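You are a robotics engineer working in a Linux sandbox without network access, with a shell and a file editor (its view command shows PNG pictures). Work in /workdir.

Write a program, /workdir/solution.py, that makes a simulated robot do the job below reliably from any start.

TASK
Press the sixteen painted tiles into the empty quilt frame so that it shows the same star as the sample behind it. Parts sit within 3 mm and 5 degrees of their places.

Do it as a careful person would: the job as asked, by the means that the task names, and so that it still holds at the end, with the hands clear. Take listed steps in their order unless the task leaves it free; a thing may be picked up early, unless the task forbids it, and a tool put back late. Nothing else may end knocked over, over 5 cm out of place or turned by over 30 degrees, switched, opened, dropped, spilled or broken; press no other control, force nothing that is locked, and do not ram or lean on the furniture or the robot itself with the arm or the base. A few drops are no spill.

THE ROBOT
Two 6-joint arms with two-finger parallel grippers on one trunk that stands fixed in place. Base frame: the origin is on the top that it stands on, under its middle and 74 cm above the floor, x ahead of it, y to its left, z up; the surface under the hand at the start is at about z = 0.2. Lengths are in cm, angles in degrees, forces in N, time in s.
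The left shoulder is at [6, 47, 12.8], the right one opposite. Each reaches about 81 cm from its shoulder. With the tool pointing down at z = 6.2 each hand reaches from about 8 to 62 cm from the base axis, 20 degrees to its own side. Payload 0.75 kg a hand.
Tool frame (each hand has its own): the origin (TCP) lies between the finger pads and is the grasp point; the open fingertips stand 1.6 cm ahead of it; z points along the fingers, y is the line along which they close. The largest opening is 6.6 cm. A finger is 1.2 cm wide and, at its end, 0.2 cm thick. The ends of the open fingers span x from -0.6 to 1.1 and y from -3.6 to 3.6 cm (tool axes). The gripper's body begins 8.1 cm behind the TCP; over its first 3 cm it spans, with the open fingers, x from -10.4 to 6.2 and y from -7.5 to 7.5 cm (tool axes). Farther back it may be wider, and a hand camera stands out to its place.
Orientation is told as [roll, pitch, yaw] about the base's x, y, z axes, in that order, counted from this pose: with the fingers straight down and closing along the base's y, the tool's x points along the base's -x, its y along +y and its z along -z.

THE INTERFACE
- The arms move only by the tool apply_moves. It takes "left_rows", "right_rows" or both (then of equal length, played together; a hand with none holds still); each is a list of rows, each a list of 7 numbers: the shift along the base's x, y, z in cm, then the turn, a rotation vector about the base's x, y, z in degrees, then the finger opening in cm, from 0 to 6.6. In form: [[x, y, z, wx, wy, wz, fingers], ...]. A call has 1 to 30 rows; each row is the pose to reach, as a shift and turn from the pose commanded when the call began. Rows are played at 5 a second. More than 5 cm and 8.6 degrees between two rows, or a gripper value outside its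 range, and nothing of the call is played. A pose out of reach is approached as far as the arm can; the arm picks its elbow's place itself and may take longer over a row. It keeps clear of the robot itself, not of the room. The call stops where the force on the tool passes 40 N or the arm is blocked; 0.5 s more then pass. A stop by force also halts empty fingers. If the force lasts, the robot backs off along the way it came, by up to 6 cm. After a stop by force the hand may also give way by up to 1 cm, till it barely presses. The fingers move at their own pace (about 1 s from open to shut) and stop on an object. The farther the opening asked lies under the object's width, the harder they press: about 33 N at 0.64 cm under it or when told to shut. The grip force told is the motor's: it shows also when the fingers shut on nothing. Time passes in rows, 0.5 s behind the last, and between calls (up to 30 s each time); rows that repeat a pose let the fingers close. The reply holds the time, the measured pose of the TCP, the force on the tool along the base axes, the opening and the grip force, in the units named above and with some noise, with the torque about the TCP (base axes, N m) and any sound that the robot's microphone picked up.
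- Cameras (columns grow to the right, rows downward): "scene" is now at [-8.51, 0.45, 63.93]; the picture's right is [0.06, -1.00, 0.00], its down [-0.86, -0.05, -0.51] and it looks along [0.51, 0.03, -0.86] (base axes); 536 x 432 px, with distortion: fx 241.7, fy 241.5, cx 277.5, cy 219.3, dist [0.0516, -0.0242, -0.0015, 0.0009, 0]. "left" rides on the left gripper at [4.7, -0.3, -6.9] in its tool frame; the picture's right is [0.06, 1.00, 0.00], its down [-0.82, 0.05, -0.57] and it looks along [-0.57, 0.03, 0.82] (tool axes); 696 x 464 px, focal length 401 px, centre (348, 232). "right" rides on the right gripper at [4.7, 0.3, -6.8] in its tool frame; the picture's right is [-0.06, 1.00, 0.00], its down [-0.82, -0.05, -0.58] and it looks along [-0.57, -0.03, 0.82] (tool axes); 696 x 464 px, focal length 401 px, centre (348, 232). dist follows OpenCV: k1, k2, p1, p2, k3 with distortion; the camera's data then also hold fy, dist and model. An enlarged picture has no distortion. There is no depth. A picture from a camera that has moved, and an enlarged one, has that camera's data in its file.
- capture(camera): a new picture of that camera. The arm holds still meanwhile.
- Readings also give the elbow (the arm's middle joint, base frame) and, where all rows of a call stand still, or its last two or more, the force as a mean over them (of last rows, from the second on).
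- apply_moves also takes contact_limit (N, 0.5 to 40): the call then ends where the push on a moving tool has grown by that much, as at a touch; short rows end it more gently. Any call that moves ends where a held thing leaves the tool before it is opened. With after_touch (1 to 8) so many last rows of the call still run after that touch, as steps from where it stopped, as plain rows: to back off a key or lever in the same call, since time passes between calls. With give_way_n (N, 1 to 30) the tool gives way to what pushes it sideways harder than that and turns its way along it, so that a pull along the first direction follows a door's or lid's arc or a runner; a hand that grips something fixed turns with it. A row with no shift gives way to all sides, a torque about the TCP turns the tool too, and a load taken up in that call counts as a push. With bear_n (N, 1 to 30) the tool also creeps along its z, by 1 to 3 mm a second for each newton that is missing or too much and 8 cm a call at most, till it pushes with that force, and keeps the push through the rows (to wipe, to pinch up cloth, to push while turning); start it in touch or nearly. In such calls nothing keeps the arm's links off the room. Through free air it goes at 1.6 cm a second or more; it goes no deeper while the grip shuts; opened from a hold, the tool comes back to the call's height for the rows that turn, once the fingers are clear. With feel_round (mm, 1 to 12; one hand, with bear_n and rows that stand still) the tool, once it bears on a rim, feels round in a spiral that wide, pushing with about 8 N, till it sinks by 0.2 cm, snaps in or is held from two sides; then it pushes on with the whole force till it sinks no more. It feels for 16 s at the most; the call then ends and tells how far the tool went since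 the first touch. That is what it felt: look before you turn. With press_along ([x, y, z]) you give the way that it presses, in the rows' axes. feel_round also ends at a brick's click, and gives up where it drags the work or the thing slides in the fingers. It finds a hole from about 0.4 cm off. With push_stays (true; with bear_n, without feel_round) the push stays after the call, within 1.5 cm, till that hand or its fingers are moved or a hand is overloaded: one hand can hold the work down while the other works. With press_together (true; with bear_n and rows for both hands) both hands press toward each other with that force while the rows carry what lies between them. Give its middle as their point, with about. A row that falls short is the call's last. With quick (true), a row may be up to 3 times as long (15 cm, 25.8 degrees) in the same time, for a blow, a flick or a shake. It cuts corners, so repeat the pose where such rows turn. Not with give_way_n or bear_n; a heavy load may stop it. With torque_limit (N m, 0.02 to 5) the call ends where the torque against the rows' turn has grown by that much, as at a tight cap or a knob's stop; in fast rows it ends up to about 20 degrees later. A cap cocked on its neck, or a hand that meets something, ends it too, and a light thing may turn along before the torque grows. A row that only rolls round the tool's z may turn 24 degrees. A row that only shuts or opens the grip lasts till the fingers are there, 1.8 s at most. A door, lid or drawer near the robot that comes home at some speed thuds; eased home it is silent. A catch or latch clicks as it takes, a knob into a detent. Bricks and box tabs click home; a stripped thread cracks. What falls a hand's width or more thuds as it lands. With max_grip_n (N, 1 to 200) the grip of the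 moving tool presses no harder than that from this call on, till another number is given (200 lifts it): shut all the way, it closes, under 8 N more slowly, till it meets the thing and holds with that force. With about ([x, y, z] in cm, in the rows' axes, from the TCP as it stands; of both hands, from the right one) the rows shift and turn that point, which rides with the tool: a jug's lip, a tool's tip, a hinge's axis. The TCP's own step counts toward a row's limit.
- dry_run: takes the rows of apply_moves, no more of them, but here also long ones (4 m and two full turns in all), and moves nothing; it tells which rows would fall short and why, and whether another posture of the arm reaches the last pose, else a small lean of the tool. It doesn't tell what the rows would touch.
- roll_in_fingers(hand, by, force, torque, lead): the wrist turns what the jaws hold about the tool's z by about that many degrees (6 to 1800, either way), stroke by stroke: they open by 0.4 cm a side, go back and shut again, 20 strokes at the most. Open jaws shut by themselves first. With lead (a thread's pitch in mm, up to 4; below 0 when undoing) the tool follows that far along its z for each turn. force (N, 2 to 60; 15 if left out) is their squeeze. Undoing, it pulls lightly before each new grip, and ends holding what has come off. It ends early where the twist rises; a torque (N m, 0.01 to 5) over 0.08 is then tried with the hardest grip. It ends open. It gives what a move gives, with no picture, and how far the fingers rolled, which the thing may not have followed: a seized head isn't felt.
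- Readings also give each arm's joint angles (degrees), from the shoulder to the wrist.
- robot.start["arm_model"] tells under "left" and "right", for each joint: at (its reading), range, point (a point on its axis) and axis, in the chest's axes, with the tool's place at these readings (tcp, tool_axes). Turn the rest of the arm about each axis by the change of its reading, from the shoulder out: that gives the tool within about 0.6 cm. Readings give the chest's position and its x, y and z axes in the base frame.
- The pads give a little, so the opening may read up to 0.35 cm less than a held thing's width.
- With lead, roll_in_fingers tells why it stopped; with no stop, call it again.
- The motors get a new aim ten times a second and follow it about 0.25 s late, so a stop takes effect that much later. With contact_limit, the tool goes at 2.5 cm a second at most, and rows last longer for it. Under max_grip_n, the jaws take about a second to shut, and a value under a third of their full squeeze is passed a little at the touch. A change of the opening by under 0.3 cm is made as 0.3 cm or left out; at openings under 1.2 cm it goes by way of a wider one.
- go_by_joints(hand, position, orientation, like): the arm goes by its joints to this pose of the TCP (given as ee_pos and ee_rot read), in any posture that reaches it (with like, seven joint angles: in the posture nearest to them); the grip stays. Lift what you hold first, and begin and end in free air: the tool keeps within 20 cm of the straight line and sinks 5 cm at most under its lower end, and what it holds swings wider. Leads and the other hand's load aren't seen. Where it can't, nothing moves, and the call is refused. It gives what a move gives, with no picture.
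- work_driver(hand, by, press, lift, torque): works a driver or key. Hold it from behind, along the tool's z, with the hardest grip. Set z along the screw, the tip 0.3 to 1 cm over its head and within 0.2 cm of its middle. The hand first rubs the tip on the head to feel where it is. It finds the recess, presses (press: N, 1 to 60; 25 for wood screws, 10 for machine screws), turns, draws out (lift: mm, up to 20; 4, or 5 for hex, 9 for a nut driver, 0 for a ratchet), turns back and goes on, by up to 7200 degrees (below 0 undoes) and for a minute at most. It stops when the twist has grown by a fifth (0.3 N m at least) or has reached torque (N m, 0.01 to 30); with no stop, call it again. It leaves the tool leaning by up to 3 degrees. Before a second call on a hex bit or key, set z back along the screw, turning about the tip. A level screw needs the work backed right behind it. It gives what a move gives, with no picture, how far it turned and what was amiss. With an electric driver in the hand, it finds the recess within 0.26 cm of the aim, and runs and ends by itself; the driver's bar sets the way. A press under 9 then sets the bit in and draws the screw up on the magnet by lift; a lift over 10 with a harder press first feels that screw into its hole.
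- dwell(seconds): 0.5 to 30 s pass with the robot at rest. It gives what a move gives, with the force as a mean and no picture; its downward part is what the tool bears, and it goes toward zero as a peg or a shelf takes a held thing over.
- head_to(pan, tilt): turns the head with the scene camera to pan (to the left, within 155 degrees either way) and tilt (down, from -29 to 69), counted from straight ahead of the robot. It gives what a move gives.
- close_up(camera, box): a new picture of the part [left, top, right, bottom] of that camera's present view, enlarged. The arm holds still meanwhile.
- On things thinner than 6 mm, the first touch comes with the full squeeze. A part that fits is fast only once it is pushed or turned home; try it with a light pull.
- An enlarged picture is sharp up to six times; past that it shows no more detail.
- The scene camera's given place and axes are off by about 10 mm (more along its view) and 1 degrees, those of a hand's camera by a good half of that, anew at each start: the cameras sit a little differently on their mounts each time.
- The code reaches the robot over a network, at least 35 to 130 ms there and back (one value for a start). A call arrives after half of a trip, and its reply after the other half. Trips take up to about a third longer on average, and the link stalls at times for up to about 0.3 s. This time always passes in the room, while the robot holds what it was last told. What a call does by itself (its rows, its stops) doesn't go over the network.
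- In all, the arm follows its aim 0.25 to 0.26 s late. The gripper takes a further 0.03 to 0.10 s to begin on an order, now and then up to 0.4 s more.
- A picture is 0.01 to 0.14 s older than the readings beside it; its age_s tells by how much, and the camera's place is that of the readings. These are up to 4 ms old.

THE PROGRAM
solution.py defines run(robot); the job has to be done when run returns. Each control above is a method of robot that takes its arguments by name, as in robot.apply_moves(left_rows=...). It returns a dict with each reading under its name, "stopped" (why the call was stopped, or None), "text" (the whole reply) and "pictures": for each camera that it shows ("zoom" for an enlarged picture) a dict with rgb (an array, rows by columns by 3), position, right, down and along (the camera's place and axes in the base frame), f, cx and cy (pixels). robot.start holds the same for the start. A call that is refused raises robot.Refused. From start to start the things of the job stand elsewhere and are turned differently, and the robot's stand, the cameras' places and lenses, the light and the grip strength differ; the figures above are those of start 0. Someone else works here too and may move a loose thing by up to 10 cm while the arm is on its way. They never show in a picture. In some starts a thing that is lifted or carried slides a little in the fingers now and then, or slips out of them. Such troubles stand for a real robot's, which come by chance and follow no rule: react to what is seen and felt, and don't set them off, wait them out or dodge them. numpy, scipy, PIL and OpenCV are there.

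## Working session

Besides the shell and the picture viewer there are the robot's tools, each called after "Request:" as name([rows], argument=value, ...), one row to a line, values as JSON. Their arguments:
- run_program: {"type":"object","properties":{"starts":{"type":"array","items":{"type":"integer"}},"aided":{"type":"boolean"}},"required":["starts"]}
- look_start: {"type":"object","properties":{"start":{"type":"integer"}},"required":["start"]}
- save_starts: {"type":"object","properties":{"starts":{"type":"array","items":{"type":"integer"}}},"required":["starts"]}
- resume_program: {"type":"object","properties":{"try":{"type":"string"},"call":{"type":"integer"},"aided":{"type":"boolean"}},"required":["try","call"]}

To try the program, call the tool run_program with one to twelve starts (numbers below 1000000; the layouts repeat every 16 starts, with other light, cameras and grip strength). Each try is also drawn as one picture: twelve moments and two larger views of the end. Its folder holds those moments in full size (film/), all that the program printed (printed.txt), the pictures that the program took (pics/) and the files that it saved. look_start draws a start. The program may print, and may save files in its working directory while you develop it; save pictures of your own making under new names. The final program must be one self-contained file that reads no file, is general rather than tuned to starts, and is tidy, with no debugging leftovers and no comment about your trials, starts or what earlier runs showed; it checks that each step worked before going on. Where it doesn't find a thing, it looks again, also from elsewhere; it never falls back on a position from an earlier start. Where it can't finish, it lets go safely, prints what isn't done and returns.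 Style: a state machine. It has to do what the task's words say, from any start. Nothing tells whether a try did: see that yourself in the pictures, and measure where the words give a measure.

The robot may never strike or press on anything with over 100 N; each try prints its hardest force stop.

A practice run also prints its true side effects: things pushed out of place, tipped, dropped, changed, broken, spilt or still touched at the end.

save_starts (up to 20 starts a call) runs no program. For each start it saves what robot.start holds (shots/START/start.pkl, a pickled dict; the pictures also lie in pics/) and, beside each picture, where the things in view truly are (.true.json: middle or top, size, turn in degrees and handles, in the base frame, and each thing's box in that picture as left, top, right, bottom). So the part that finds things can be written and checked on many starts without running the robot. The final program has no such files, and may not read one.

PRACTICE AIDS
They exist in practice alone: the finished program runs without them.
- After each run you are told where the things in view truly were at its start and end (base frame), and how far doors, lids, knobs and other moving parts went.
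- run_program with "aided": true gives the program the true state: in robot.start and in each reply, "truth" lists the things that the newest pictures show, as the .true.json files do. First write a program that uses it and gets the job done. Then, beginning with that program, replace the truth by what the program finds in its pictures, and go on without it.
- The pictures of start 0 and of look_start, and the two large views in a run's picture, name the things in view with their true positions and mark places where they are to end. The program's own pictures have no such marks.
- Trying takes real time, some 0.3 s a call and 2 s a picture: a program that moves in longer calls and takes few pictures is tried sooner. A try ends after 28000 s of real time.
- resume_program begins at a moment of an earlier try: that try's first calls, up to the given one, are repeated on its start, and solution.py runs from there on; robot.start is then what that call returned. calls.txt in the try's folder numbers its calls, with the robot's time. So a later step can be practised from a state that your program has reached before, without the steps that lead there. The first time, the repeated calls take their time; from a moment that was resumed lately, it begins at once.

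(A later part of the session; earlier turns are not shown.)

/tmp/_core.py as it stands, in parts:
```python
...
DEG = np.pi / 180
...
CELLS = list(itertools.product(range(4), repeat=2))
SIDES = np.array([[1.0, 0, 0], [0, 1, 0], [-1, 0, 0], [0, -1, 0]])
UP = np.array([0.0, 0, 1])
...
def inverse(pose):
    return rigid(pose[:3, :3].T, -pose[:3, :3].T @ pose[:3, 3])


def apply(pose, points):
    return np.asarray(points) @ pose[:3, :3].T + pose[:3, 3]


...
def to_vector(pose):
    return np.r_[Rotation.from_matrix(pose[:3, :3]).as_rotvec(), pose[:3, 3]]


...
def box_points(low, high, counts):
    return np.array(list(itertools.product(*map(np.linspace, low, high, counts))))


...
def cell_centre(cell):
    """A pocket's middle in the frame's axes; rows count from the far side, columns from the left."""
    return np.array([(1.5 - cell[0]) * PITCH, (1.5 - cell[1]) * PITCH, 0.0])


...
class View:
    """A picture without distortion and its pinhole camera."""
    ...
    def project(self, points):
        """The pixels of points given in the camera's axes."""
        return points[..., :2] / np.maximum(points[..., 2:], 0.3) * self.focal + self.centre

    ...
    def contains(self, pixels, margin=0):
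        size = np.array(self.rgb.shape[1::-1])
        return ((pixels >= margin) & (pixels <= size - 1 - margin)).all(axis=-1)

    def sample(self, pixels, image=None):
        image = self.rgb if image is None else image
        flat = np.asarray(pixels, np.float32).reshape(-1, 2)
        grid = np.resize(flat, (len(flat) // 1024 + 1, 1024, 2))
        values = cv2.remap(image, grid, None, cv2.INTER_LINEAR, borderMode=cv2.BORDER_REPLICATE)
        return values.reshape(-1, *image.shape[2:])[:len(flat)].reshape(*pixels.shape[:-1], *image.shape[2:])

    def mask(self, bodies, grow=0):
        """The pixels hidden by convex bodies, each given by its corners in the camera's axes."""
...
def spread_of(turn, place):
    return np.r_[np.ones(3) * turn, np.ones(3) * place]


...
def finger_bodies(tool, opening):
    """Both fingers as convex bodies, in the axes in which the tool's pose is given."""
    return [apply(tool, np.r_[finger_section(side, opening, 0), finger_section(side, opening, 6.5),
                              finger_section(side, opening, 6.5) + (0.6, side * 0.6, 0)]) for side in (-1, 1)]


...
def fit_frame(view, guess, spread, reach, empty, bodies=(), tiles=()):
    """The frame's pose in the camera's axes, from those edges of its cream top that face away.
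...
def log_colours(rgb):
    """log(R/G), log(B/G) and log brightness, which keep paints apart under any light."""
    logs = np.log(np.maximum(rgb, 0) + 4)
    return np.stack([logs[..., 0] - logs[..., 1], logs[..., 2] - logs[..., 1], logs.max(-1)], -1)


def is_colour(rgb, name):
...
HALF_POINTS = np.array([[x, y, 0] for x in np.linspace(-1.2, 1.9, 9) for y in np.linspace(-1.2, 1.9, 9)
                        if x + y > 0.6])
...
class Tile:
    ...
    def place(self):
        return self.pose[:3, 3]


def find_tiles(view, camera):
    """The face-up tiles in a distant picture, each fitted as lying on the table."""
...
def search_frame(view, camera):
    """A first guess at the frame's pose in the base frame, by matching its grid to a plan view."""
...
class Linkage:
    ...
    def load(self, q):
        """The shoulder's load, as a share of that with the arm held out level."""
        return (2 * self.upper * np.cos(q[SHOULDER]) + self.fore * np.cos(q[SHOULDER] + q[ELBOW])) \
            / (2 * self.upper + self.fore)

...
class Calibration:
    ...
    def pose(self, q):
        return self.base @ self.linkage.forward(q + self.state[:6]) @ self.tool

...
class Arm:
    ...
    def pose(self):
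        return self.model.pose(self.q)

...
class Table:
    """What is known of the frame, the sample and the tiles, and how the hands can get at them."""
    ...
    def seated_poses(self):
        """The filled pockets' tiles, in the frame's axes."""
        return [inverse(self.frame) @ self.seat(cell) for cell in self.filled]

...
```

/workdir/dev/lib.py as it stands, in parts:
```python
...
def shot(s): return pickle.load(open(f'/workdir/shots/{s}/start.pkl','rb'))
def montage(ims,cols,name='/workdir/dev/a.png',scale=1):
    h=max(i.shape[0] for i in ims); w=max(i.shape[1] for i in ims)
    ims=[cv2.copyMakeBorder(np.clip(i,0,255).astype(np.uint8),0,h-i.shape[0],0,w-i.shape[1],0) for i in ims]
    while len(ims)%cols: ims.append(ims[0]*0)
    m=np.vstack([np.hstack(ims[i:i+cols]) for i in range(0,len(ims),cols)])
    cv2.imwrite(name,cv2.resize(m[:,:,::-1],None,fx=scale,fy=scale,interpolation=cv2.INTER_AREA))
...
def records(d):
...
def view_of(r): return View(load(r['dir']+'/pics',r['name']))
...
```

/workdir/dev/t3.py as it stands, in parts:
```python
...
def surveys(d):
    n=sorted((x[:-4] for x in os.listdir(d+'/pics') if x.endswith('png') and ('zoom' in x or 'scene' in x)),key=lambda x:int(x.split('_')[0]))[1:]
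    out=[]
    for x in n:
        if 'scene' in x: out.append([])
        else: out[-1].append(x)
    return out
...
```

Request:
run_program(starts=[200])

```text
start 200: the program ran to its end; ended at 867 s after 505 calls; force stops 0; side effects: none; picture: runs/017_start200/film.png
truly, at the start (base frame, cm): green and cream tile middle [14.8, 9.0, 1.0], turned -79.0 degrees; green and cream tile middle [20.3, -37.9, 1.0], turned -68.0 degrees; green and cream tile middle [46.3, 28.1, 1.0], turned 107.0 degrees; green and cream tile middle [32.1, 27.1, 1.0], turned -96.0 degrees; red and cream tile middle [16.9, -30.9, 1.0], turned -4.0 degrees; red and cream tile middle [44.0, -18.3, 1.0], turned 4.0 degrees; red and cream tile middle [16.5, 17.6, 1.0], turned -86.0 degrees; red and cream tile middle [29.0, 18.1, 1.0], turned 156.0 degrees; red and cream tile middle [41.8, 39.5, 1.0], turned 14.0 degrees; red and cream tile middle [51.2, 14.3, 1.0], turned -116.0 degrees; red and cream tile middle [36.9, -38.3, 1.0], turned 84.0 degrees; red and cream tile middle [34.4, -21.0, 1.0], turned -72.0 degrees; blue and yellow tile middle [34.6, -28.9, 1.0], turned 89.0 degrees; blue and yellow tile middle [19.6, 30.8, 1.0], turned -39.0 degrees; blue and yellow tile middle [51.9, -26.3, 1.0], turned -67.0 degrees; blue and yellow tile middle [26.5, -25.4, 1.0], turned 88.0 degrees
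truly, at the end (base frame, cm): green and cream tile middle [26.5, -11.5, 1.9], turned 0.0 degrees; green and cream tile middle [45.6, -11.6, 1.9], turned 90.0 degrees; green and cream tile middle [45.6, 7.5, 1.9], turned -180.0 degrees; green and cream tile middle [26.5, 7.5, 1.9], turned -90.0 degrees; red and cream tile middle [32.8, -11.5, 1.9], turned -90.0 degrees; red and cream tile middle [39.2, -11.5, 1.9], turned 180.0 degrees; red and cream tile middle [39.2, 7.5, 1.9], turned 90.0 degrees; red and cream tile middle [45.6, 1.1, 1.9], turned -90.0 degrees; red and cream tile middle [32.8, 7.5, 1.9], turned 0.0 degrees; red and cream tile middle [26.5, 1.1, 1.9], turned 180.0 degrees; red and cream tile middle [26.5, -5.2, 1.9], turned 90.0 degrees; red and cream tile middle [45.6, -5.2, 1.9], turned 0.0 degrees; blue and yellow tile middle [39.2, -5.2, 1.9], turned 0.0 degrees; blue and yellow tile middle [39.2, 1.1, 1.9], turned 90.0 degrees; blue and yellow tile middle [32.8, -5.2, 1.9], turned -90.0 degrees; blue and yellow tile middle [32.9, 1.2, 1.9], turned 180.0 degrees
All sixteen tiles are home and match the sample.
```

View /workdir/runs/017_start200/film.png

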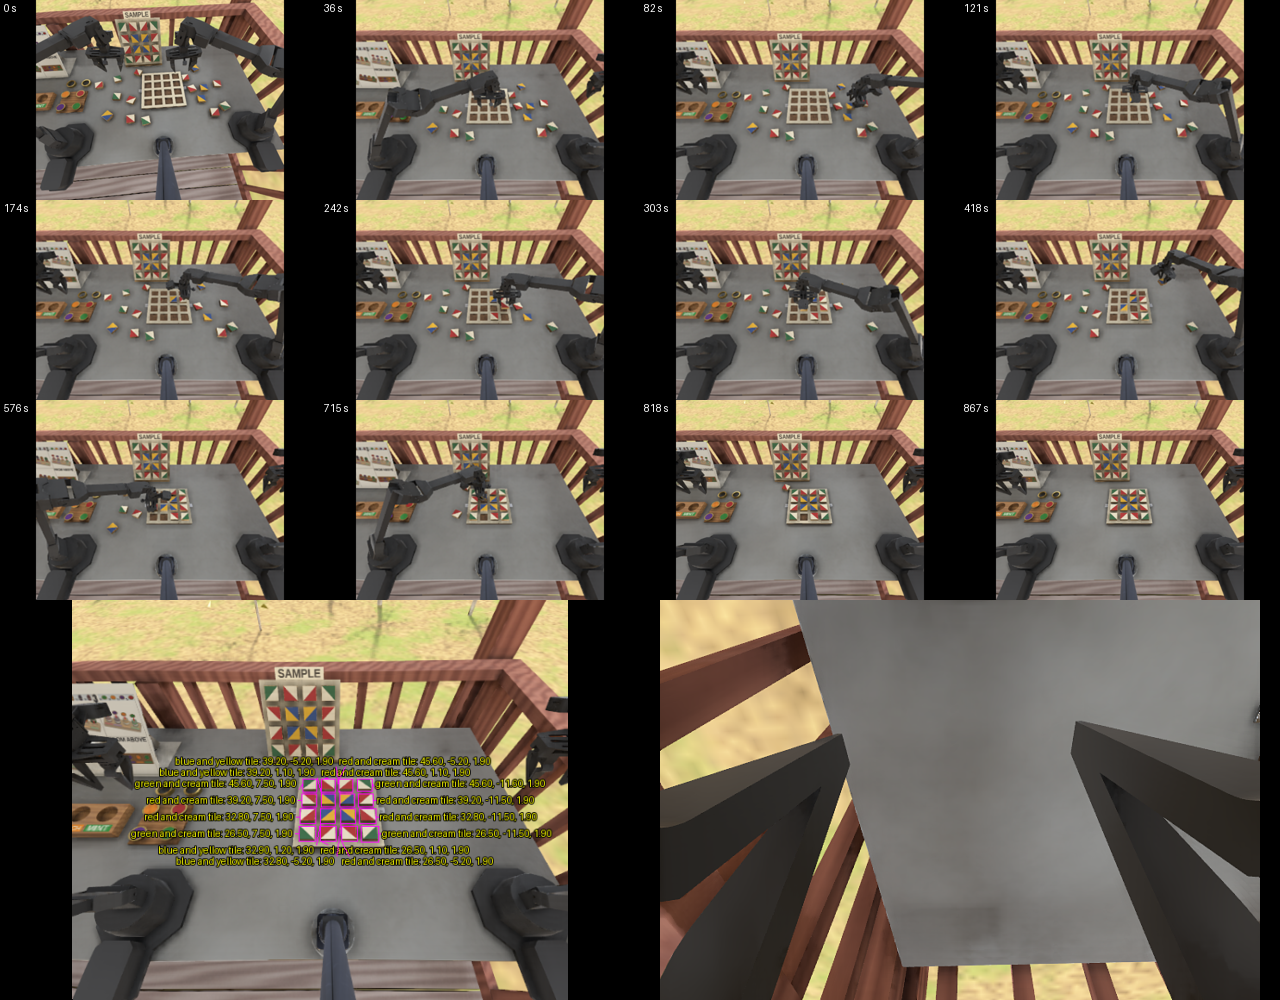

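```bash
cd /workdir; cp solution.py dev/solution_v1_clean.py; mkdir -p dev/src_v1; cp src/* dev/src_v1/; ls runs/016_start17 runs/016_start17/pics | head -40; ls shots
```

```text
runs/016_start17:
calls.txt
film
film.png
fits.pkl
pics
printed.txt
solution.py
trace.txt

runs/016_start17/pics:
000_left.json
000_left.png
000_right.json
000_right.png
000_scene.json
000_scene.png
005_scene.json
005_scene.png
006_zoom.json
006_zoom.png
007_zoom.json
007_zoom.png
008_zoom.json
008_zoom.png
009_zoom.json
009_zoom.png
012_left.json
012_left.png
022_left.json
022_left.png
026_left.json
026_left.png
031_right.json
031_right.png
041_right.json
041_right.png
045_right.json
045_right.png
048_right.json
0
1
10
100
101
102
103
104
105
106
107
108
109
11
110
111
112
113
114
115
116
117
118
119
12
13
14
15
2
3
4
5
6
7
8
9
```

```bash
cd /workdir; cat > dev/t4.py <<'E'
exec(open('/workdir/dev/t3.py').read().split("if __name__")[0])
for d in sorted(glob.glob('runs/01[3-7]*')):
    v=View(load(d+'/pics',surveys(d)[0][0])); cam=v.pose
    g=search_frame(v,cam)
    out=[]
    fit=fit_frame(v,inverse(cam)@g,spread_of(1.5*DEG,1.5),1.0,CELLS)
    f2=fit_frame(v,inverse(cam)@g,spread_of(1.5*DEG,1.5),0.5,CELLS)
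    print(d[5:],f'{fit.support:.2f}',fit.count,to_vector(inverse(g)@cam@fit.pose)/U,f'| {f2.support:.2f}',f2.count,to_vector(inverse(g)@cam@f2.pose)/U)
E
python3 dev/t4.py
```

```text
013_start0 1.00 659 [-0.28 -0.32  0.21 -0.74 -0.09  0.97] | 1.00 659 [-0.28 -0.32  0.21 -0.74 -0.09  0.97]
014_start1 1.00 659 [ 0.52 -0.4   0.75 -0.34  0.09  0.32] | 1.00 659 [ 0.52 -0.4   0.75 -0.34  0.09  0.32]
014_start2 1.00 659 [ 0.64 -0.3  -0.31  0.11  0.05 -0.24] | 1.00 659 [ 0.64 -0.3  -0.31  0.11  0.05 -0.24]
014_start3 1.00 659 [ 1.42  0.77  0.8   0.88  0.01 -1.51] | 1.00 659 [ 1.42  0.77  0.8   0.88  0.01 -1.51]
014_start4 1.00 659 [-0.4   0.25  0.2  -0.44 -0.    0.71] | 1.00 659 [-0.4   0.25  0.2  -0.44 -0.    0.71]
015_start10 1.00 659 [ 1.33  0.84  0.6   1.03 -0.31 -1.42] | 1.00 659 [ 1.33  0.84  0.6   1.03 -0.31 -1.42]
015_start11 1.00 659 [-0.08 -0.43  0.51  0.3  -0.05 -0.33] | 1.00 659 [-0.08 -0.43  0.51  0.3  -0.05 -0.33]
015_start12 1.00 659 [ 1.08 -1.1   0.75 -0.07 -0.14  0.07] | 1.00 659 [ 1.08 -1.1   0.75 -0.07 -0.14  0.07]
015_start13 1.00 659 [-1.18  1.48 -1.17  0.76 -0.09 -1.03] | 1.00 659 [-1.18  1.48 -1.17  0.76 -0.09 -1.03]
015_start14 1.00 659 [ 0.3   0.63  0.51 -0.17 -0.03  0.56] | 1.00 659 [ 0.3   0.63  0.51 -0.17 -0.03  0.56]
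015_start15 1.00 659 [-0.14  0.11 -0.37 -0.1   0.04  0.12] | 1.00 659 [-0.14  0.11 -0.37 -0.1   0.04  0.12]
015_start5 1.00 659 [-0.41 -0.12  0.31 -0.27  0.03  0.3 ] | 1.00 659 [-0.41 -0.12  0.31 -0.27  0.03  0.3 ]
015_start6 1.00 659 [ 0.16  0.66  0.94  0.07 -0.03 -0.07] | 1.00 659 [ 0.16  0.66  0.94  0.07 -0.03 -0.07]
015_start7 1.00 659 [ 0.2  -0.25 -0.19 -0.2  -0.12  0.22] | 1.00 659 [ 0.2  -0.25 -0.19 -0.2  -0.12  0.22]
015_start8 1.00 659 [ 0.18  0.43  0.41  0.84  0.09 -1.39] | 1.00 659 [ 0.18  0.43  0.41  0.84  0.09 -1.39]
015_start9 1.00 659 [ 0.11 -0.7  -0.88  0.09 -0.01 -0.28] | 1.00 659 [ 0.11 -0.7  -0.88  0.09 -0.01 -0.28]
016_start17 1.00 659 [ 0.79 -0.68 -0.08 -2.36 -0.3   3.88] | 1.00 659 [ 0.79 -0.68 -0.08 -2.36 -0.3   3.88]
016_start19 1.00 659 [-0.78 -0.06 -0.27  0.37  0.1  -0.57] | 1.00 659 [-0.78 -0.06 -0.27  0.37  0.1  -0.57]
016_start24 1.00 659 [-0.37  0.97 -0.05  0.64  0.07 -1.12] | 1.00 659 [-0.37  0.97 -0.05  0.64  0.07 -1.12]
016_start26 1.00 659 [-0.73  0.75 -0.5   0.2  -0.04 -0.09] | 1.00 659 [-0.73  0.75 -0.5   0.2  -0.04 -0.09]
016_start28 1.00 659 [-1.15  0.08 -0.49  1.01  0.16 -1.82] | 1.00 659 [-1.15  0.08 -0.49  1.01  0.16 -1.82]
016_start30 1.00 659 [ 0.41  0.03 -0.37  0.66  0.16 -1.09] | 1.00 659 [ 0.41  0.03 -0.37  0.66  0.16 -1.09]
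017_start200 1.00 659 [-0.18  0.69  0.02  0.73 -0.08 -1.05] | 1.00 659 [-0.18  0.69  0.02  0.73 -0.08 -1.05]
```

```bash
cd /workdir; cat > dev/t5.py <<'E'
exec(open('/workdir/dev/t3.py').read().split("if __name__")[0])
for d in sys.argv[1:]:
    R=records(d); T=Table(); T.frame=frame=R[-1]['frame']; T.pattern=R[-1]['pattern']
    calls=[int(c) for c in re.findall(r'SURVEY t=\d+ call=(\d+)',open(d+'/trace.txt').read())]
    mount=np.eye(4); print(d,to_vector(frame)/U)
    for k,(names,call) in enumerate(zip(surveys(d),calls)):
        v=View(load(d+'/pics',names[0])); prv=[r for r in R if r['call']>call]; T.filled=(prv[0] if prv else R[-1])['filled']
        cam=v.pose@mount
        g=search_frame(v,cam) if k==0 else frame
        fit=fit_frame(v,inverse(cam)@g,spread_of(1.5*DEG,1.5),1.0,CELLS,tiles=T.seated_poses())
        print(' ',names[0],len(T.filled),round(fit.support,2),fit.count,to_vector(inverse(frame)@cam@fit.pose)/U,v.pose[:3,2])
        if fit.support>.65 and fit.count>100: mount=inverse(v.pose)@frame@inverse(fit.pose)
E
python3 dev/t5.py runs/016_start17 runs/016_start19 runs/014_start1; grep -A2 SURVEY runs/016_start17/trace.txt | cut -c1-260 | tail -40
```

```text
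runs/016_start17 [ 0.    0.   -0.09 30.54  4.4   1.55]
  006_zoom 0 1.0 659 [ 0.79 -0.68  0.    0.    0.    3.88] [ 0.57  0.   -0.82]
  104_zoom 1 1.0 645 [ 0.02 -0.    0.   -0.   -0.    0.  ] [ 0.57  0.   -0.82]
  128_zoom 1 1.0 645 [ 0.01 -0.    0.    0.02 -0.02  0.08] [ 0.47  0.   -0.88]
  152_zoom 1 0.97 617 [ 0.04  0.01 -0.   -0.26 -0.15 -0.16] [ 0.63  0.13 -0.77]
  210_zoom 2 0.97 625 [-0.05  0.   -0.    0.3   0.12  0.04] [ 0.57  0.   -0.82]
  233_zoom 2 0.98 634 [ 0.01 -0.02 -0.    0.03 -0.02  0.08] [ 0.47  0.   -0.88]
  348_zoom 5 0.98 620 [ 0.02 -0.01 -0.   -0.02  0.02 -0.09] [ 0.57  0.   -0.82]
  437_zoom 7 0.95 554 [ 0.05 -0.03  0.   -0.01 -0.    0.  ] [ 0.57  0.   -0.82]
  489_zoom 8 0.95 541 [-0.06 -0.01 -0.   -0.    0.   -0.  ] [ 0.57  0.   -0.82]
  536_zoom 9 0.98 526 [ 0.01 -0.   -0.   -0.   -0.   -0.  ] [ 0.57  0.   -0.82]
  586_zoom 10 0.98 512 [-0.05 -0.05  0.01 -0.01  0.    0.  ] [ 0.57  0.   -0.82]
  638_zoom 11 0.94 462 [-0.01  0.04 -0.01  0.   -0.   -0.  ] [ 0.57  0.   -0.82]
  688_zoom 12 0.93 446 [-0.02 -0.1   0.01 -0.02 -0.    0.01] [ 0.57  0.   -0.82]
  736_zoom 12 0.93 432 [ 0.05 -0.08 -0.03 -0.01 -0.   -0.  ] [ 0.57  0.   -0.82]
  807_zoom 14 0.91 409 [ 0.09  0.01  0.01 -0.   -0.01 -0.01] [ 0.57  0.   -0.82]
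  816_zoom 14 0.89 394 [-0.01  0.09  0.01  0.06 -0.    0.03] [ 0.47  0.   -0.88]
  823_zoom 14 0.91 338 [-0.01 -0.05  0.01 -0.32 -0.17 -0.09] [ 0.63  0.13 -0.77]
  845_zoom 13 0.63 267 [-0.46 -0.16 -0.05 -0.47  0.15  0.06] [ 0.63 -0.13 -0.77]
runs/016_start19 [ 0.    0.   -0.27 36.27 -3.9   1.55]
  006_zoom 0 1.0 659 [-0.78 -0.06 -0.    0.    0.   -0.57] [ 0.58  0.   -0.82]
  069_zoom 0 1.0 659 [-0.04 -0.01  0.01  0.03 -0.03 -0.02] [ 0.47  0.   -0.88]
  096_zoom 0 0.97 640 [ 0.05 -0.01  0.01  0.24  0.14  0.04] [ 0.63  0.13 -0.77]
  143_zoom 1 1.0 645 [-0.04  0.01  0.01 -0.31 -0.04  0.  ] [ 0.57  0.   -0.82]
  169_zoom 1 0.95 611 [-0.05  0.   -0.01  0.03 -0.04 -0.04] [ 0.47  0.   -0.88]
  224_zoom 2 0.97 597 [ 0.07 -0.01  0.02 -0.03  0.05  0.02] [ 0.57  0.   -0.82]
  248_zoom 2 0.97 603 [-0.   -0.   -0.01  0.03 -0.05 -0.02] [ 0.47  0.   -0.88]
  329_zoom 4 0.98 577 [ 0.06 -0.01  0.01 -0.05  0.04  0.02] [ 0.57  0.   -0.82]
  558_zoom 11 0.99 484 [-0.1  -0.13  0.01 -0.03  0.   -0.01] [ 0.57  0.   -0.82]
  581_zoom 11 0.96 485 [-0.08 -0.01 -0.01  0.05 -0.05 -0.06] [ 0.47  0.   -0.88]
  602_zoom 11 0.96 412 [0.04 0.12 0.02 0.21 0.15 0.07] [ 0.63  0.13 -0.77]
  623_zoom 11 0.97 406 [-0.08 -0.01 -0.03 -0.63  0.02  0.03] [ 0.63 -0.13 -0.77]
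  673_zoom 12 0.58 287 [ 0.3  -1.62  0.25 -0.06  0.05 -0.03] [ 0.57 -0.   -0.82]
  694_zoom 12 0.84 406 [ 0.06 -0.05  0.    0.37 -0.   -0.18] [ 0.47 -0.   -0.88]
  715_zoom 12 0.91 381 [0.07 0.03 0.02 0.2  0.14 0.07] [ 0.63  0.13 -0.77]
  738_zoom 12 0.91 356 [-0.05 -0.   -0.02 -0.65  0.02  0.02] [ 0.63 -0.13 -0.77]
  774_zoom 13 0.65 312 [ 0.23 -1.48  0.22 -0.06  0.07 -0.01] [ 0.57  0.   -0.82]
--
SURVEY t=767 call=420
     miss [ 0.27 -0.2   1.11] 30
  frame [ 0.    0.   -0.09 30.54  4.4   1.55] board [  0.76 -62.59   0.38  56.45   7.96  14.01] filled 8 doubts {}
--
SURVEY t=838 call=465
     miss [ 0.15 -0.41  0.71] 20
  frame [ 0.    0.   -0.09 30.54  4.4   1.55] board [  0.76 -62.59   0.38  56.45   7.96  14.01] filled 9 doubts {}
--
SURVEY t=924 call=512
     miss [ 0.12 -0.44  0.58] 13
  frame [ 0.    0.   -0.09 30.54  4.4   1.55] board [  0.76 -62.59   0.38  56.45   7.96  14.01] filled 10 doubts {}
--
SURVEY t=1016 call=561
     miss [-0.18 -0.27  0.69] 16
  frame [ 0.    0.   -0.09 30.54  4.4   1.55] board [  0.76 -62.59   0.38  56.45   7.96  14.01] filled 11 doubts {}
--
SURVEY t=1099 call=608
     miss [-0.38 -0.36  1.03] 23
  frame [ 0.    0.   -0.09 30.54  4.4   1.55] board [  0.76 -62.59   0.38  56.45   7.96  14.01] filled 12 doubts {}
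--
SURVEY t=1172 call=653
     miss [-0.2   0.51  0.97] 22
  frame [ 0.    0.   -0.09 30.54  4.4   1.55] board [  0.76 -62.59   0.38  56.45   7.96  14.01] filled 12 doubts {(1, 2): 1}
--
SURVEY t=1293 call=722
     miss [ 0.06 -0.07  1.49] 32
  frame [ 0.    0.   -0.09 30.54  4.4   1.55] board [  0.76 -62.59   0.38  56.45   7.96  14.01] filled 14 doubts {(1, 2): 2, (1, 3): 1}
--
SURVEY t=1308 call=731
     miss [0.35 0.35 0.63] 22
  frame [ 0.    0.   -0.09 30.54  4.4   1.55] board [  0.76 -62.59   0.38  56.45   7.96  14.01] filled 14 doubts {(1, 2): 3, (1, 3): 1}
--
SURVEY t=1317 call=738
     miss [-0.22 -0.15  0.51] 6
  frame [ 0.    0.   -0.09 30.54  4.4   1.55] board [  0.76 -62.59   0.38  56.45   7.96  14.01] filled 14 doubts {(1, 2): 3, (1, 3): 1}
--
SURVEY t=1348 call=758
     miss [0.38 0.2  0.65] 26
  frame [ 0.    0.   -0.09 30.54  4.4   1.55] board [  0.76 -62.59   0.38  56.45   7.96  14.01] filled 13 doubts {(1, 2): 3, (1, 3): 1, (3, 0): 1}Traceback (most recent call last):
  File "/workdir/dev/t5.py", line 3, in <module>
    R=records(d); T=Table(); T.frame=frame=R[-1]['frame']; T.pattern=R[-1]['pattern']
  File "<string>", line 24, in records
FileNotFoundError: [Errno 2] No such file or directory: 'runs/014_start1/fits.pkl'
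```

```bash
cd /workdir; cat > dev/t6.py <<'E'
exec(open('/workdir/dev/t3.py').read().split("if __name__")[0])
ims=[]
for s in list(range(16))+list(range(100,108)):
    im=shot(s)['pictures']['scene']['rgb']; ims.append(np.asarray(im)[60:330,60:480])
montage(ims,6,scale=.62)
E
python3 dev/t6.py
```

```text
(no output)
```

View /workdir/dev/a.png

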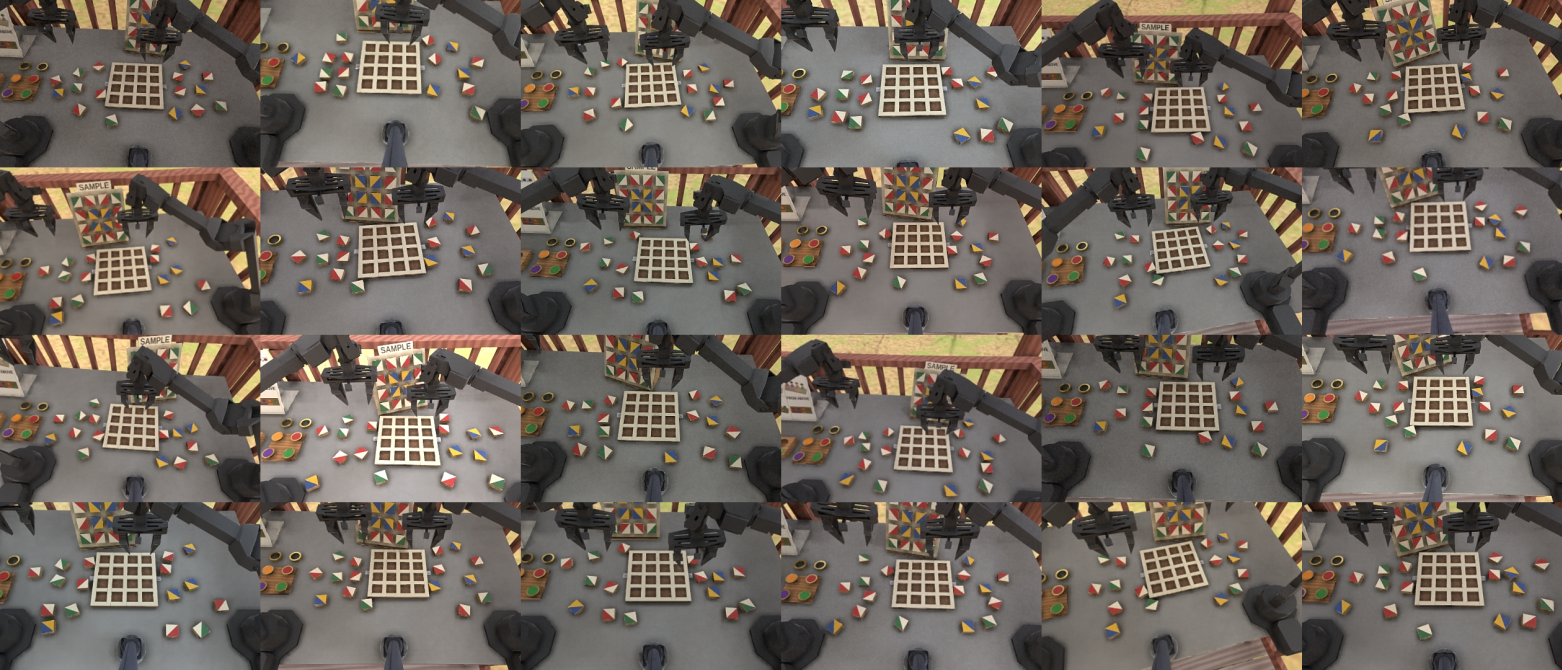

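```bash
cd /workdir; cat > dev/t6.py <<'E'
exec(open('/workdir/dev/t3.py').read().split("if __name__")[0])
ims=[]
for s in (17,19,24,26,28,30):
    d=f'runs/016_start{s}'; S=surveys(d); n=S[-1][0] if s in(19,28) else S[-4][0]
    im=load(d+'/pics',n)['rgb']; print(s,n,im.shape,len(S)); ims.append(im)
montage(ims,3,scale=.9)
E
python3 dev/t6.py
```

```text
17 807_zoom (434, 536, 3) 18
19 774_zoom (434, 536, 3) 17
24 2010_zoom (434, 536, 3) 23
26 1048_zoom (434, 536, 3) 24
28 767_zoom (434, 536, 3) 13
30 708_zoom (434, 536, 3) 20
```

View /workdir/dev/a.png

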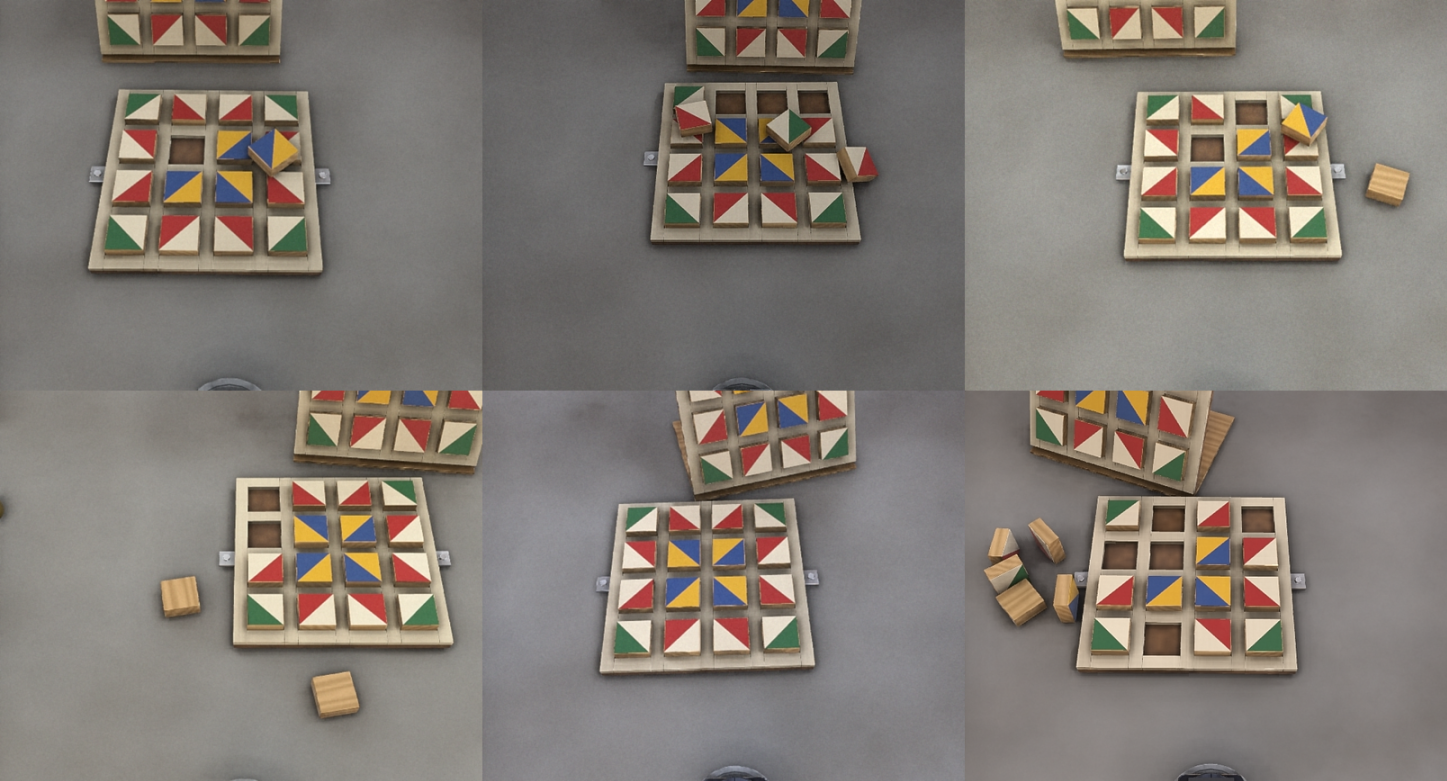

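```bash
cd /workdir; cat > dev/t6.py <<'E'
exec(open('/workdir/dev/t3.py').read().split("if __name__")[0])
PAL=dict(red=(255,0,0),green=(0,200,0),blue=(0,0,255),yellow=(255,255,0),cream=(255,255,255),wood=(255,0,255))
def lab(im):
    sm=cv2.GaussianBlur(im.astype(np.float32),(0,0),.9); o=np.zeros_like(im)
    for k,c in PAL.items(): o[is_colour(sm,k)]=c
    return o
if __name__=='__main__':
  ims=[]
  for s in (17,19,24,26,28,30):
    d=f'runs/016_start{s}'; S=surveys(d); n=S[-1][0] if s in(19,28) else S[-4][0]
    im=load(d+'/pics',n)['rgb']; ims.append(lab(im)); print(s,np.median(log_colours(im.astype(float)).reshape(-1,3),0))
  montage(ims,3,scale=.9)
E
python3 dev/t6.py
```

```text
17 [ 0.02 -0.03  4.82]
19 [ 0.02 -0.01  4.66]
24 [ 0.02 -0.05  5.02]
26 [ 0.03 -0.05  4.99]
28 [0.02 0.02 4.93]
30 [ 0.05 -0.02  4.91]
```

View /workdir/dev/a.png

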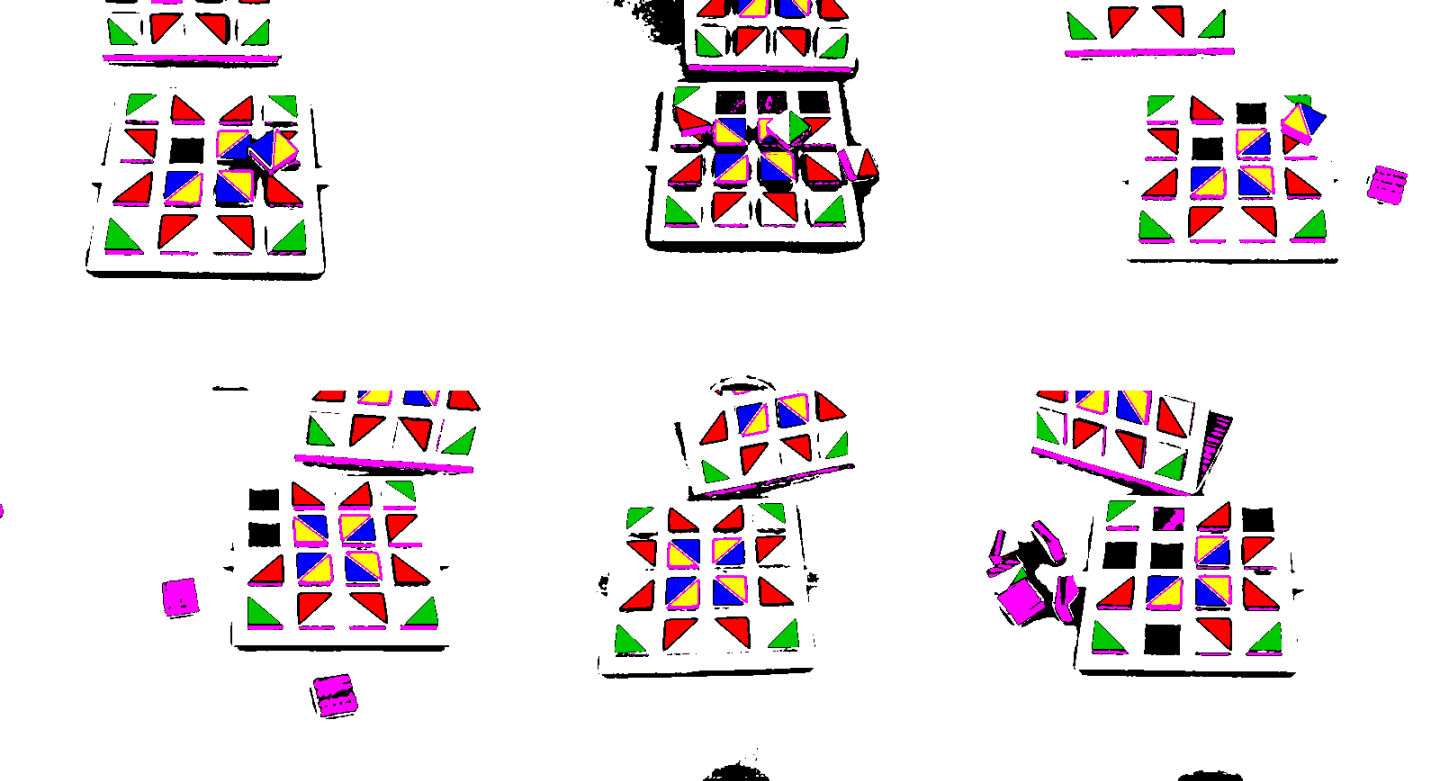

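```bash
cd /workdir; cat > dev/t7.py <<'E'
exec(open('/workdir/dev/t3.py').read().split("if __name__")[0])
# colours of model surfaces in hand pictures and scene pictures
for d in sorted(glob.glob('runs/01[56]*'))[::2]:
    if not os.path.exists(d+'/fits.pkl'): continue
    R=records(d); acc={k:[] for k in('side','floor','wall','table','cream')}
    for r in R:
        if r['name'] is None or r['kind']!='sight_tile' or r['state'] not in('approach','release'): continue
        v=view_of(r); ic=inverse(r['camera']); hid=v.mask(finger_bodies(r['tic'],r['width']),10)
        def take(k,P):
            px=v.project(apply(ic,P)); px=px[v.contains(px)]
            if len(px): px=px[v.sample(px,hid)==0]
            if len(px): acc[k].append(log_colours(v.sample(px)))
        if r['state']=='approach':
            p=r['tile'][1]; e=apply(inverse(p),r['camera'][:3,3])
            for n in SIDES:
                if n@e>5: take('side',apply(p,n*2.3+np.cross(UP,n)*np.linspace(-1.4,1.4,9)[:,None]-UP*.95))
            take('cream' if r['tile'][0]!='blue' else 'table',apply(p,-HALF_POINTS*.7-(.3,.3,0))) if r['tile'][0]!='blue' else 0
            take('table',apply(p,SIDES*4.5-UP*1.9))
        else:
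            for c in CELLS:
                if c not in r['filled'] and c!=r['cell']: take('floor',apply(r['frame'],cell_centre(c)+box_points((-1,-1,-.66),(1,1,-.66),(3,3,1))))
                take('wall',apply(r['frame'],cell_centre(c)+np.array([[3.2,3.2,0],[3.2,0,0]])))
    print(d[5:])
    for k,a in acc.items():
        if a: a=np.concatenate(a); print('  ',k,len(a),*np.percentile(a,[10,50,90],axis=0).T)
E
python3 dev/t7.py
```

```text
015_start10
   side 9 [0.15 0.16 0.18] [-0.26 -0.23 -0.21] [4.77 5.01 5.11]
   floor 315 [0.26 0.29 0.38] [-0.34 -0.27 -0.22] [4.68 4.77 4.92]
   wall 180 [0.07 0.09 0.18] [-0.21 -0.15 -0.13] [4.93 5.28 5.4 ]
   table 50 [0.03 0.05 0.15] [-0.12 -0.05 -0.03] [4.67 4.84 4.96]
   cream 585 [0.06 0.08 0.17] [-0.2  -0.14 -0.12] [5.39 5.45 5.5 ]
015_start12
   side 35 [0.1  0.14 0.16] [-0.24 -0.23 -0.14] [4.36 4.88 4.97]
   floor 327 [0.18 0.21 0.24] [-0.26 -0.21 -0.16] [4.47 4.61 4.72]
   wall 178 [0.   0.02 0.04] [-0.13 -0.1  -0.08] [4.7  5.06 5.24]
   table 54 [-0.04 -0.03 -0.01] [-0.02  0.01  0.03] [4.46 4.66 4.87]
   cream 585 [-0.    0.01  0.03] [-0.11 -0.09 -0.07] [5.12 5.28 5.46]
015_start14
   side 18 [0.06 0.16 0.2 ] [-0.28 -0.18 -0.06] [4.23 4.4  4.52]
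   floor 414 [0.24 0.28 0.31] [-0.33 -0.28 -0.22] [4.53 4.65 4.82]
   wall 193 [0.05 0.07 0.09] [-0.17 -0.15 -0.12] [4.95 5.2  5.32]
   table 66 [0.01 0.03 0.05] [-0.07 -0.04 -0.02] [4.49 4.74 4.86]
   cream 720 [0.05 0.07 0.09] [-0.16 -0.14 -0.11] [5.16 5.35 5.5 ]
015_start5
   side 27 [0.08 0.22 0.23] [-0.31 -0.28 -0.13] [4.83 5.02 5.38]
   floor 297 [0.27 0.3  0.33] [-0.31 -0.25 -0.2 ] [4.59 4.72 4.83]
   wall 176 [0.09 0.1  0.12] [-0.16 -0.14 -0.13] [4.85 5.15 5.32]
   table 52 [0.04 0.06 0.08] [-0.05 -0.03 -0.02] [4.64 4.76 4.86]
   cream 585 [0.07 0.09 0.11] [-0.14 -0.13 -0.11] [5.27 5.39 5.5 ]
015_start7
   floor 318 [0.23 0.27 0.31] [-0.3  -0.23 -0.18] [4.71 4.86 4.97]
   wall 173 [0.05 0.07 0.09] [-0.14 -0.12 -0.1 ] [4.94 5.29 5.46]
   table 51 [0.   0.02 0.05] [-0.03 -0.01  0.  ] [4.8  4.85 4.98]
   cream 540 [0.02 0.05 0.08] [-0.12 -0.11 -0.09] [5.4  5.49 5.56]
015_start9
   floor 331 [0.2  0.25 0.28] [-0.27 -0.22 -0.17] [4.62 4.76 4.91]
   wall 195 [0.02 0.04 0.07] [-0.11 -0.1  -0.08] [4.97 5.23 5.38]
   table 57 [-0.03  0.    0.01] [-0.01  0.01  0.03] [4.69 4.89 5.  ]
   cream 585 [0.   0.02 0.03] [-0.09 -0.08 -0.06] [5.43 5.49 5.55]
016_start19
   side 819 [0.18 0.19 0.2 ] [-0.25 -0.24 -0.22] [4.69 4.82 4.94]
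   floor 312 [0.21 0.23 0.27] [-0.28 -0.21 -0.15] [4.62 4.76 4.91]
   wall 926 [-0.04  0.06  0.49] [-0.11 -0.09  0.28] [4.84 5.1  5.38]
   table 388 [0.   0.01 0.03] [-0.01  0.01  0.02] [4.62 4.76 4.86]
   cream 4725 [0.04 0.05 0.05] [-0.09 -0.08 -0.08] [5.34 5.4  5.47]
016_start26
   side 27 [0.09 0.17 0.18] [-0.24 -0.23 -0.09] [4.27 4.65 4.72]
   floor 274 [0.24 0.27 0.3 ] [-0.31 -0.25 -0.21] [4.63 4.75 4.87]
   wall 157 [0.05 0.07 0.08] [-0.15 -0.13 -0.11] [4.87 5.21 5.35]
   table 100 [0.01 0.03 0.16] [-0.2  -0.03 -0.01] [4.47 4.76 4.98]
   cream 1260 [0.03 0.05 0.06] [-0.12 -0.11 -0.08] [5.3  5.37 5.42]
016_start30
   side 63 [0.19 0.21 0.24] [-0.29 -0.23 -0.21] [4.41 4.75 4.93]
   floor 361 [0.27 0.3  0.33] [-0.29 -0.24 -0.2 ] [4.56 4.69 4.83]
   wall 132 [0.08 0.1  0.14] [-0.14 -0.12 -0.11] [5.   5.25 5.32]
   table 75 [0.04 0.08 0.12] [-0.1  -0.02  0.01] [4.53 4.77 4.87]
   cream 765 [0.08 0.12 0.13] [-0.13 -0.12 -0.1 ] [5.27 5.43 5.5 ]
```

```bash
cd /workdir; cat > dev/t8.py <<'E'
exec(open('/workdir/dev/t3.py').read().split("if __name__")[0])
for d in sorted(glob.glob('runs/01[56]*')):
    R=records(d); frame=R[-1]['frame']; S=surveys(d)[0]
    v=View(load(d+'/pics',S[0])); fit=fit_frame(v,inverse(v.pose)@search_frame(v,v.pose),spread_of(1.5*DEG,1.5),1.0,CELLS); cam=frame@inverse(fit.pose); ic=inverse(cam)
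    L=log_colours(cv2.GaussianBlur(v.rgb,(0,0),.9)); W=(L[...,0]-L[...,1]).astype(np.float32)
    grey=np.percentile(W[(abs(W)<.3)&(L[...,2]>np.log(60))],30)
    f=lambda P:np.percentile(v.sample(v.project(apply(ic,np.concatenate(P))),W)-grey,[10,50,90])
    side=[];cream=[]
    for t in find_tiles(v,cam):
        if t.place[0]>55: continue
        e=apply(inverse(t.pose),cam[:3,3])
        for n in SIDES:
            if n@e>25: side.append(apply(t.pose,n*2.3+np.cross(UP,n)*np.linspace(-1.4,1.4,9)[:,None]-UP*.95))
        if t.colour!='blue': cream.append(apply(t.pose,-HALF_POINTS*.7-(.3,.3,0)))
    wall=[apply(frame,cell_centre(c)+np.array([[3.2,3.2,0],[3.2,0,0]])) for c in CELLS]
    print(d[5:],f'grey {grey:.2f}','side',f(side),'cream',f(cream),'wall',f(wall))
E
python3 dev/t8.py; grep -B3 "STOPPED.*N" runs/016_start26/trace.txt | grep -v FORCED | grep -E "^[A-Z]|STOPPED" | cut -c1-150 | head -20
```

```text
015_start10 grey 0.03 side [0.48 0.55 0.61] cream [0.11 0.13 0.14] wall [0.13 0.14 0.16]
015_start11 grey 0.03 side [0.4  0.55 0.6 ] cream [0.13 0.15 0.21] wall [0.15 0.16 0.18]
015_start12 grey 0.07 side [0.45 0.54 0.59] cream [0.13 0.14 0.21] wall [0.13 0.14 0.16]
015_start13 grey 0.05 side [0.45 0.54 0.59] cream [-0.05 -0.05 -0.  ] wall [-0.    0.05  0.17]
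015_start14 grey 0.04 side [0.25 0.52 0.58] cream [0.13 0.14 0.19] wall [0.14 0.14 0.16]
015_start15 grey 0.02 side [0.5  0.54 0.6 ] cream [0.13 0.14 0.15] wall [0.15 0.15 0.17]
015_start5 grey 0.08 side [0.47 0.57 0.63] cream [0.12 0.13 0.15] wall [0.14 0.15 0.17]
015_start6 grey 0.11 side [0.27 0.55 0.61] cream [0.12 0.14 0.22] wall [0.13 0.14 0.17]
015_start7 grey 0.04 side [0.43 0.53 0.63] cream [0.12 0.13 0.14] wall [0.14 0.15 0.19]
015_start8 grey 0.01 side [0.43 0.56 0.62] cream [0.13 0.13 0.16] wall [0.14 0.15 0.16]
015_start9 grey 0.08 side [0.46 0.55 0.63] cream [0.1  0.11 0.12] wall [0.14 0.15 0.18]
016_start17 grey 0.04 side [0.47 0.57 0.61] cream [0.12 0.13 0.14] wall [0.14 0.14 0.16]
016_start19 grey 0.02 side [0.43 0.55 0.63] cream [0.13 0.13 0.14] wall [0.14 0.15 0.18]
016_start24 grey 0.06 side [0.45 0.55 0.62] cream [0.09 0.11 0.14] wall [0.13 0.14 0.15]
016_start26 grey 0.06 side [0.5  0.54 0.61] cream [0.08 0.11 0.13] wall [0.13 0.14 0.16]
016_start28 grey -0.01 side [0.26 0.54 0.58] cream [0.12 0.13 0.19] wall [0.13 0.14 0.16]
016_start30 grey 0.06 side [0.26 0.52 0.58] cream [0.13 0.13 0.19] wall [0.14 0.14 0.16]
PRESS t=1524 call=855
   STOPPED stopped in row 8 (right hand): the force on the tool passed its limit at 45 N (the readings are from after the stop); the commanded pose is
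PRESS t=1548 call=868
   STOPPED stopped in row 9 (right hand): the force on the tool passed its limit at 45 N (the readings are from after the stop); the commanded pose is
PRESS t=1578 call=883
   STOPPED stopped in row 9 (right hand): the force on the tool passed its limit at 44 N (the readings are from after the stop); the commanded pose is
PRESS t=1627 call=915
   STOPPED stopped in row 8 (right hand): the force on the tool passed its limit at 47 N (the readings are from after the stop); the commanded pose is
```

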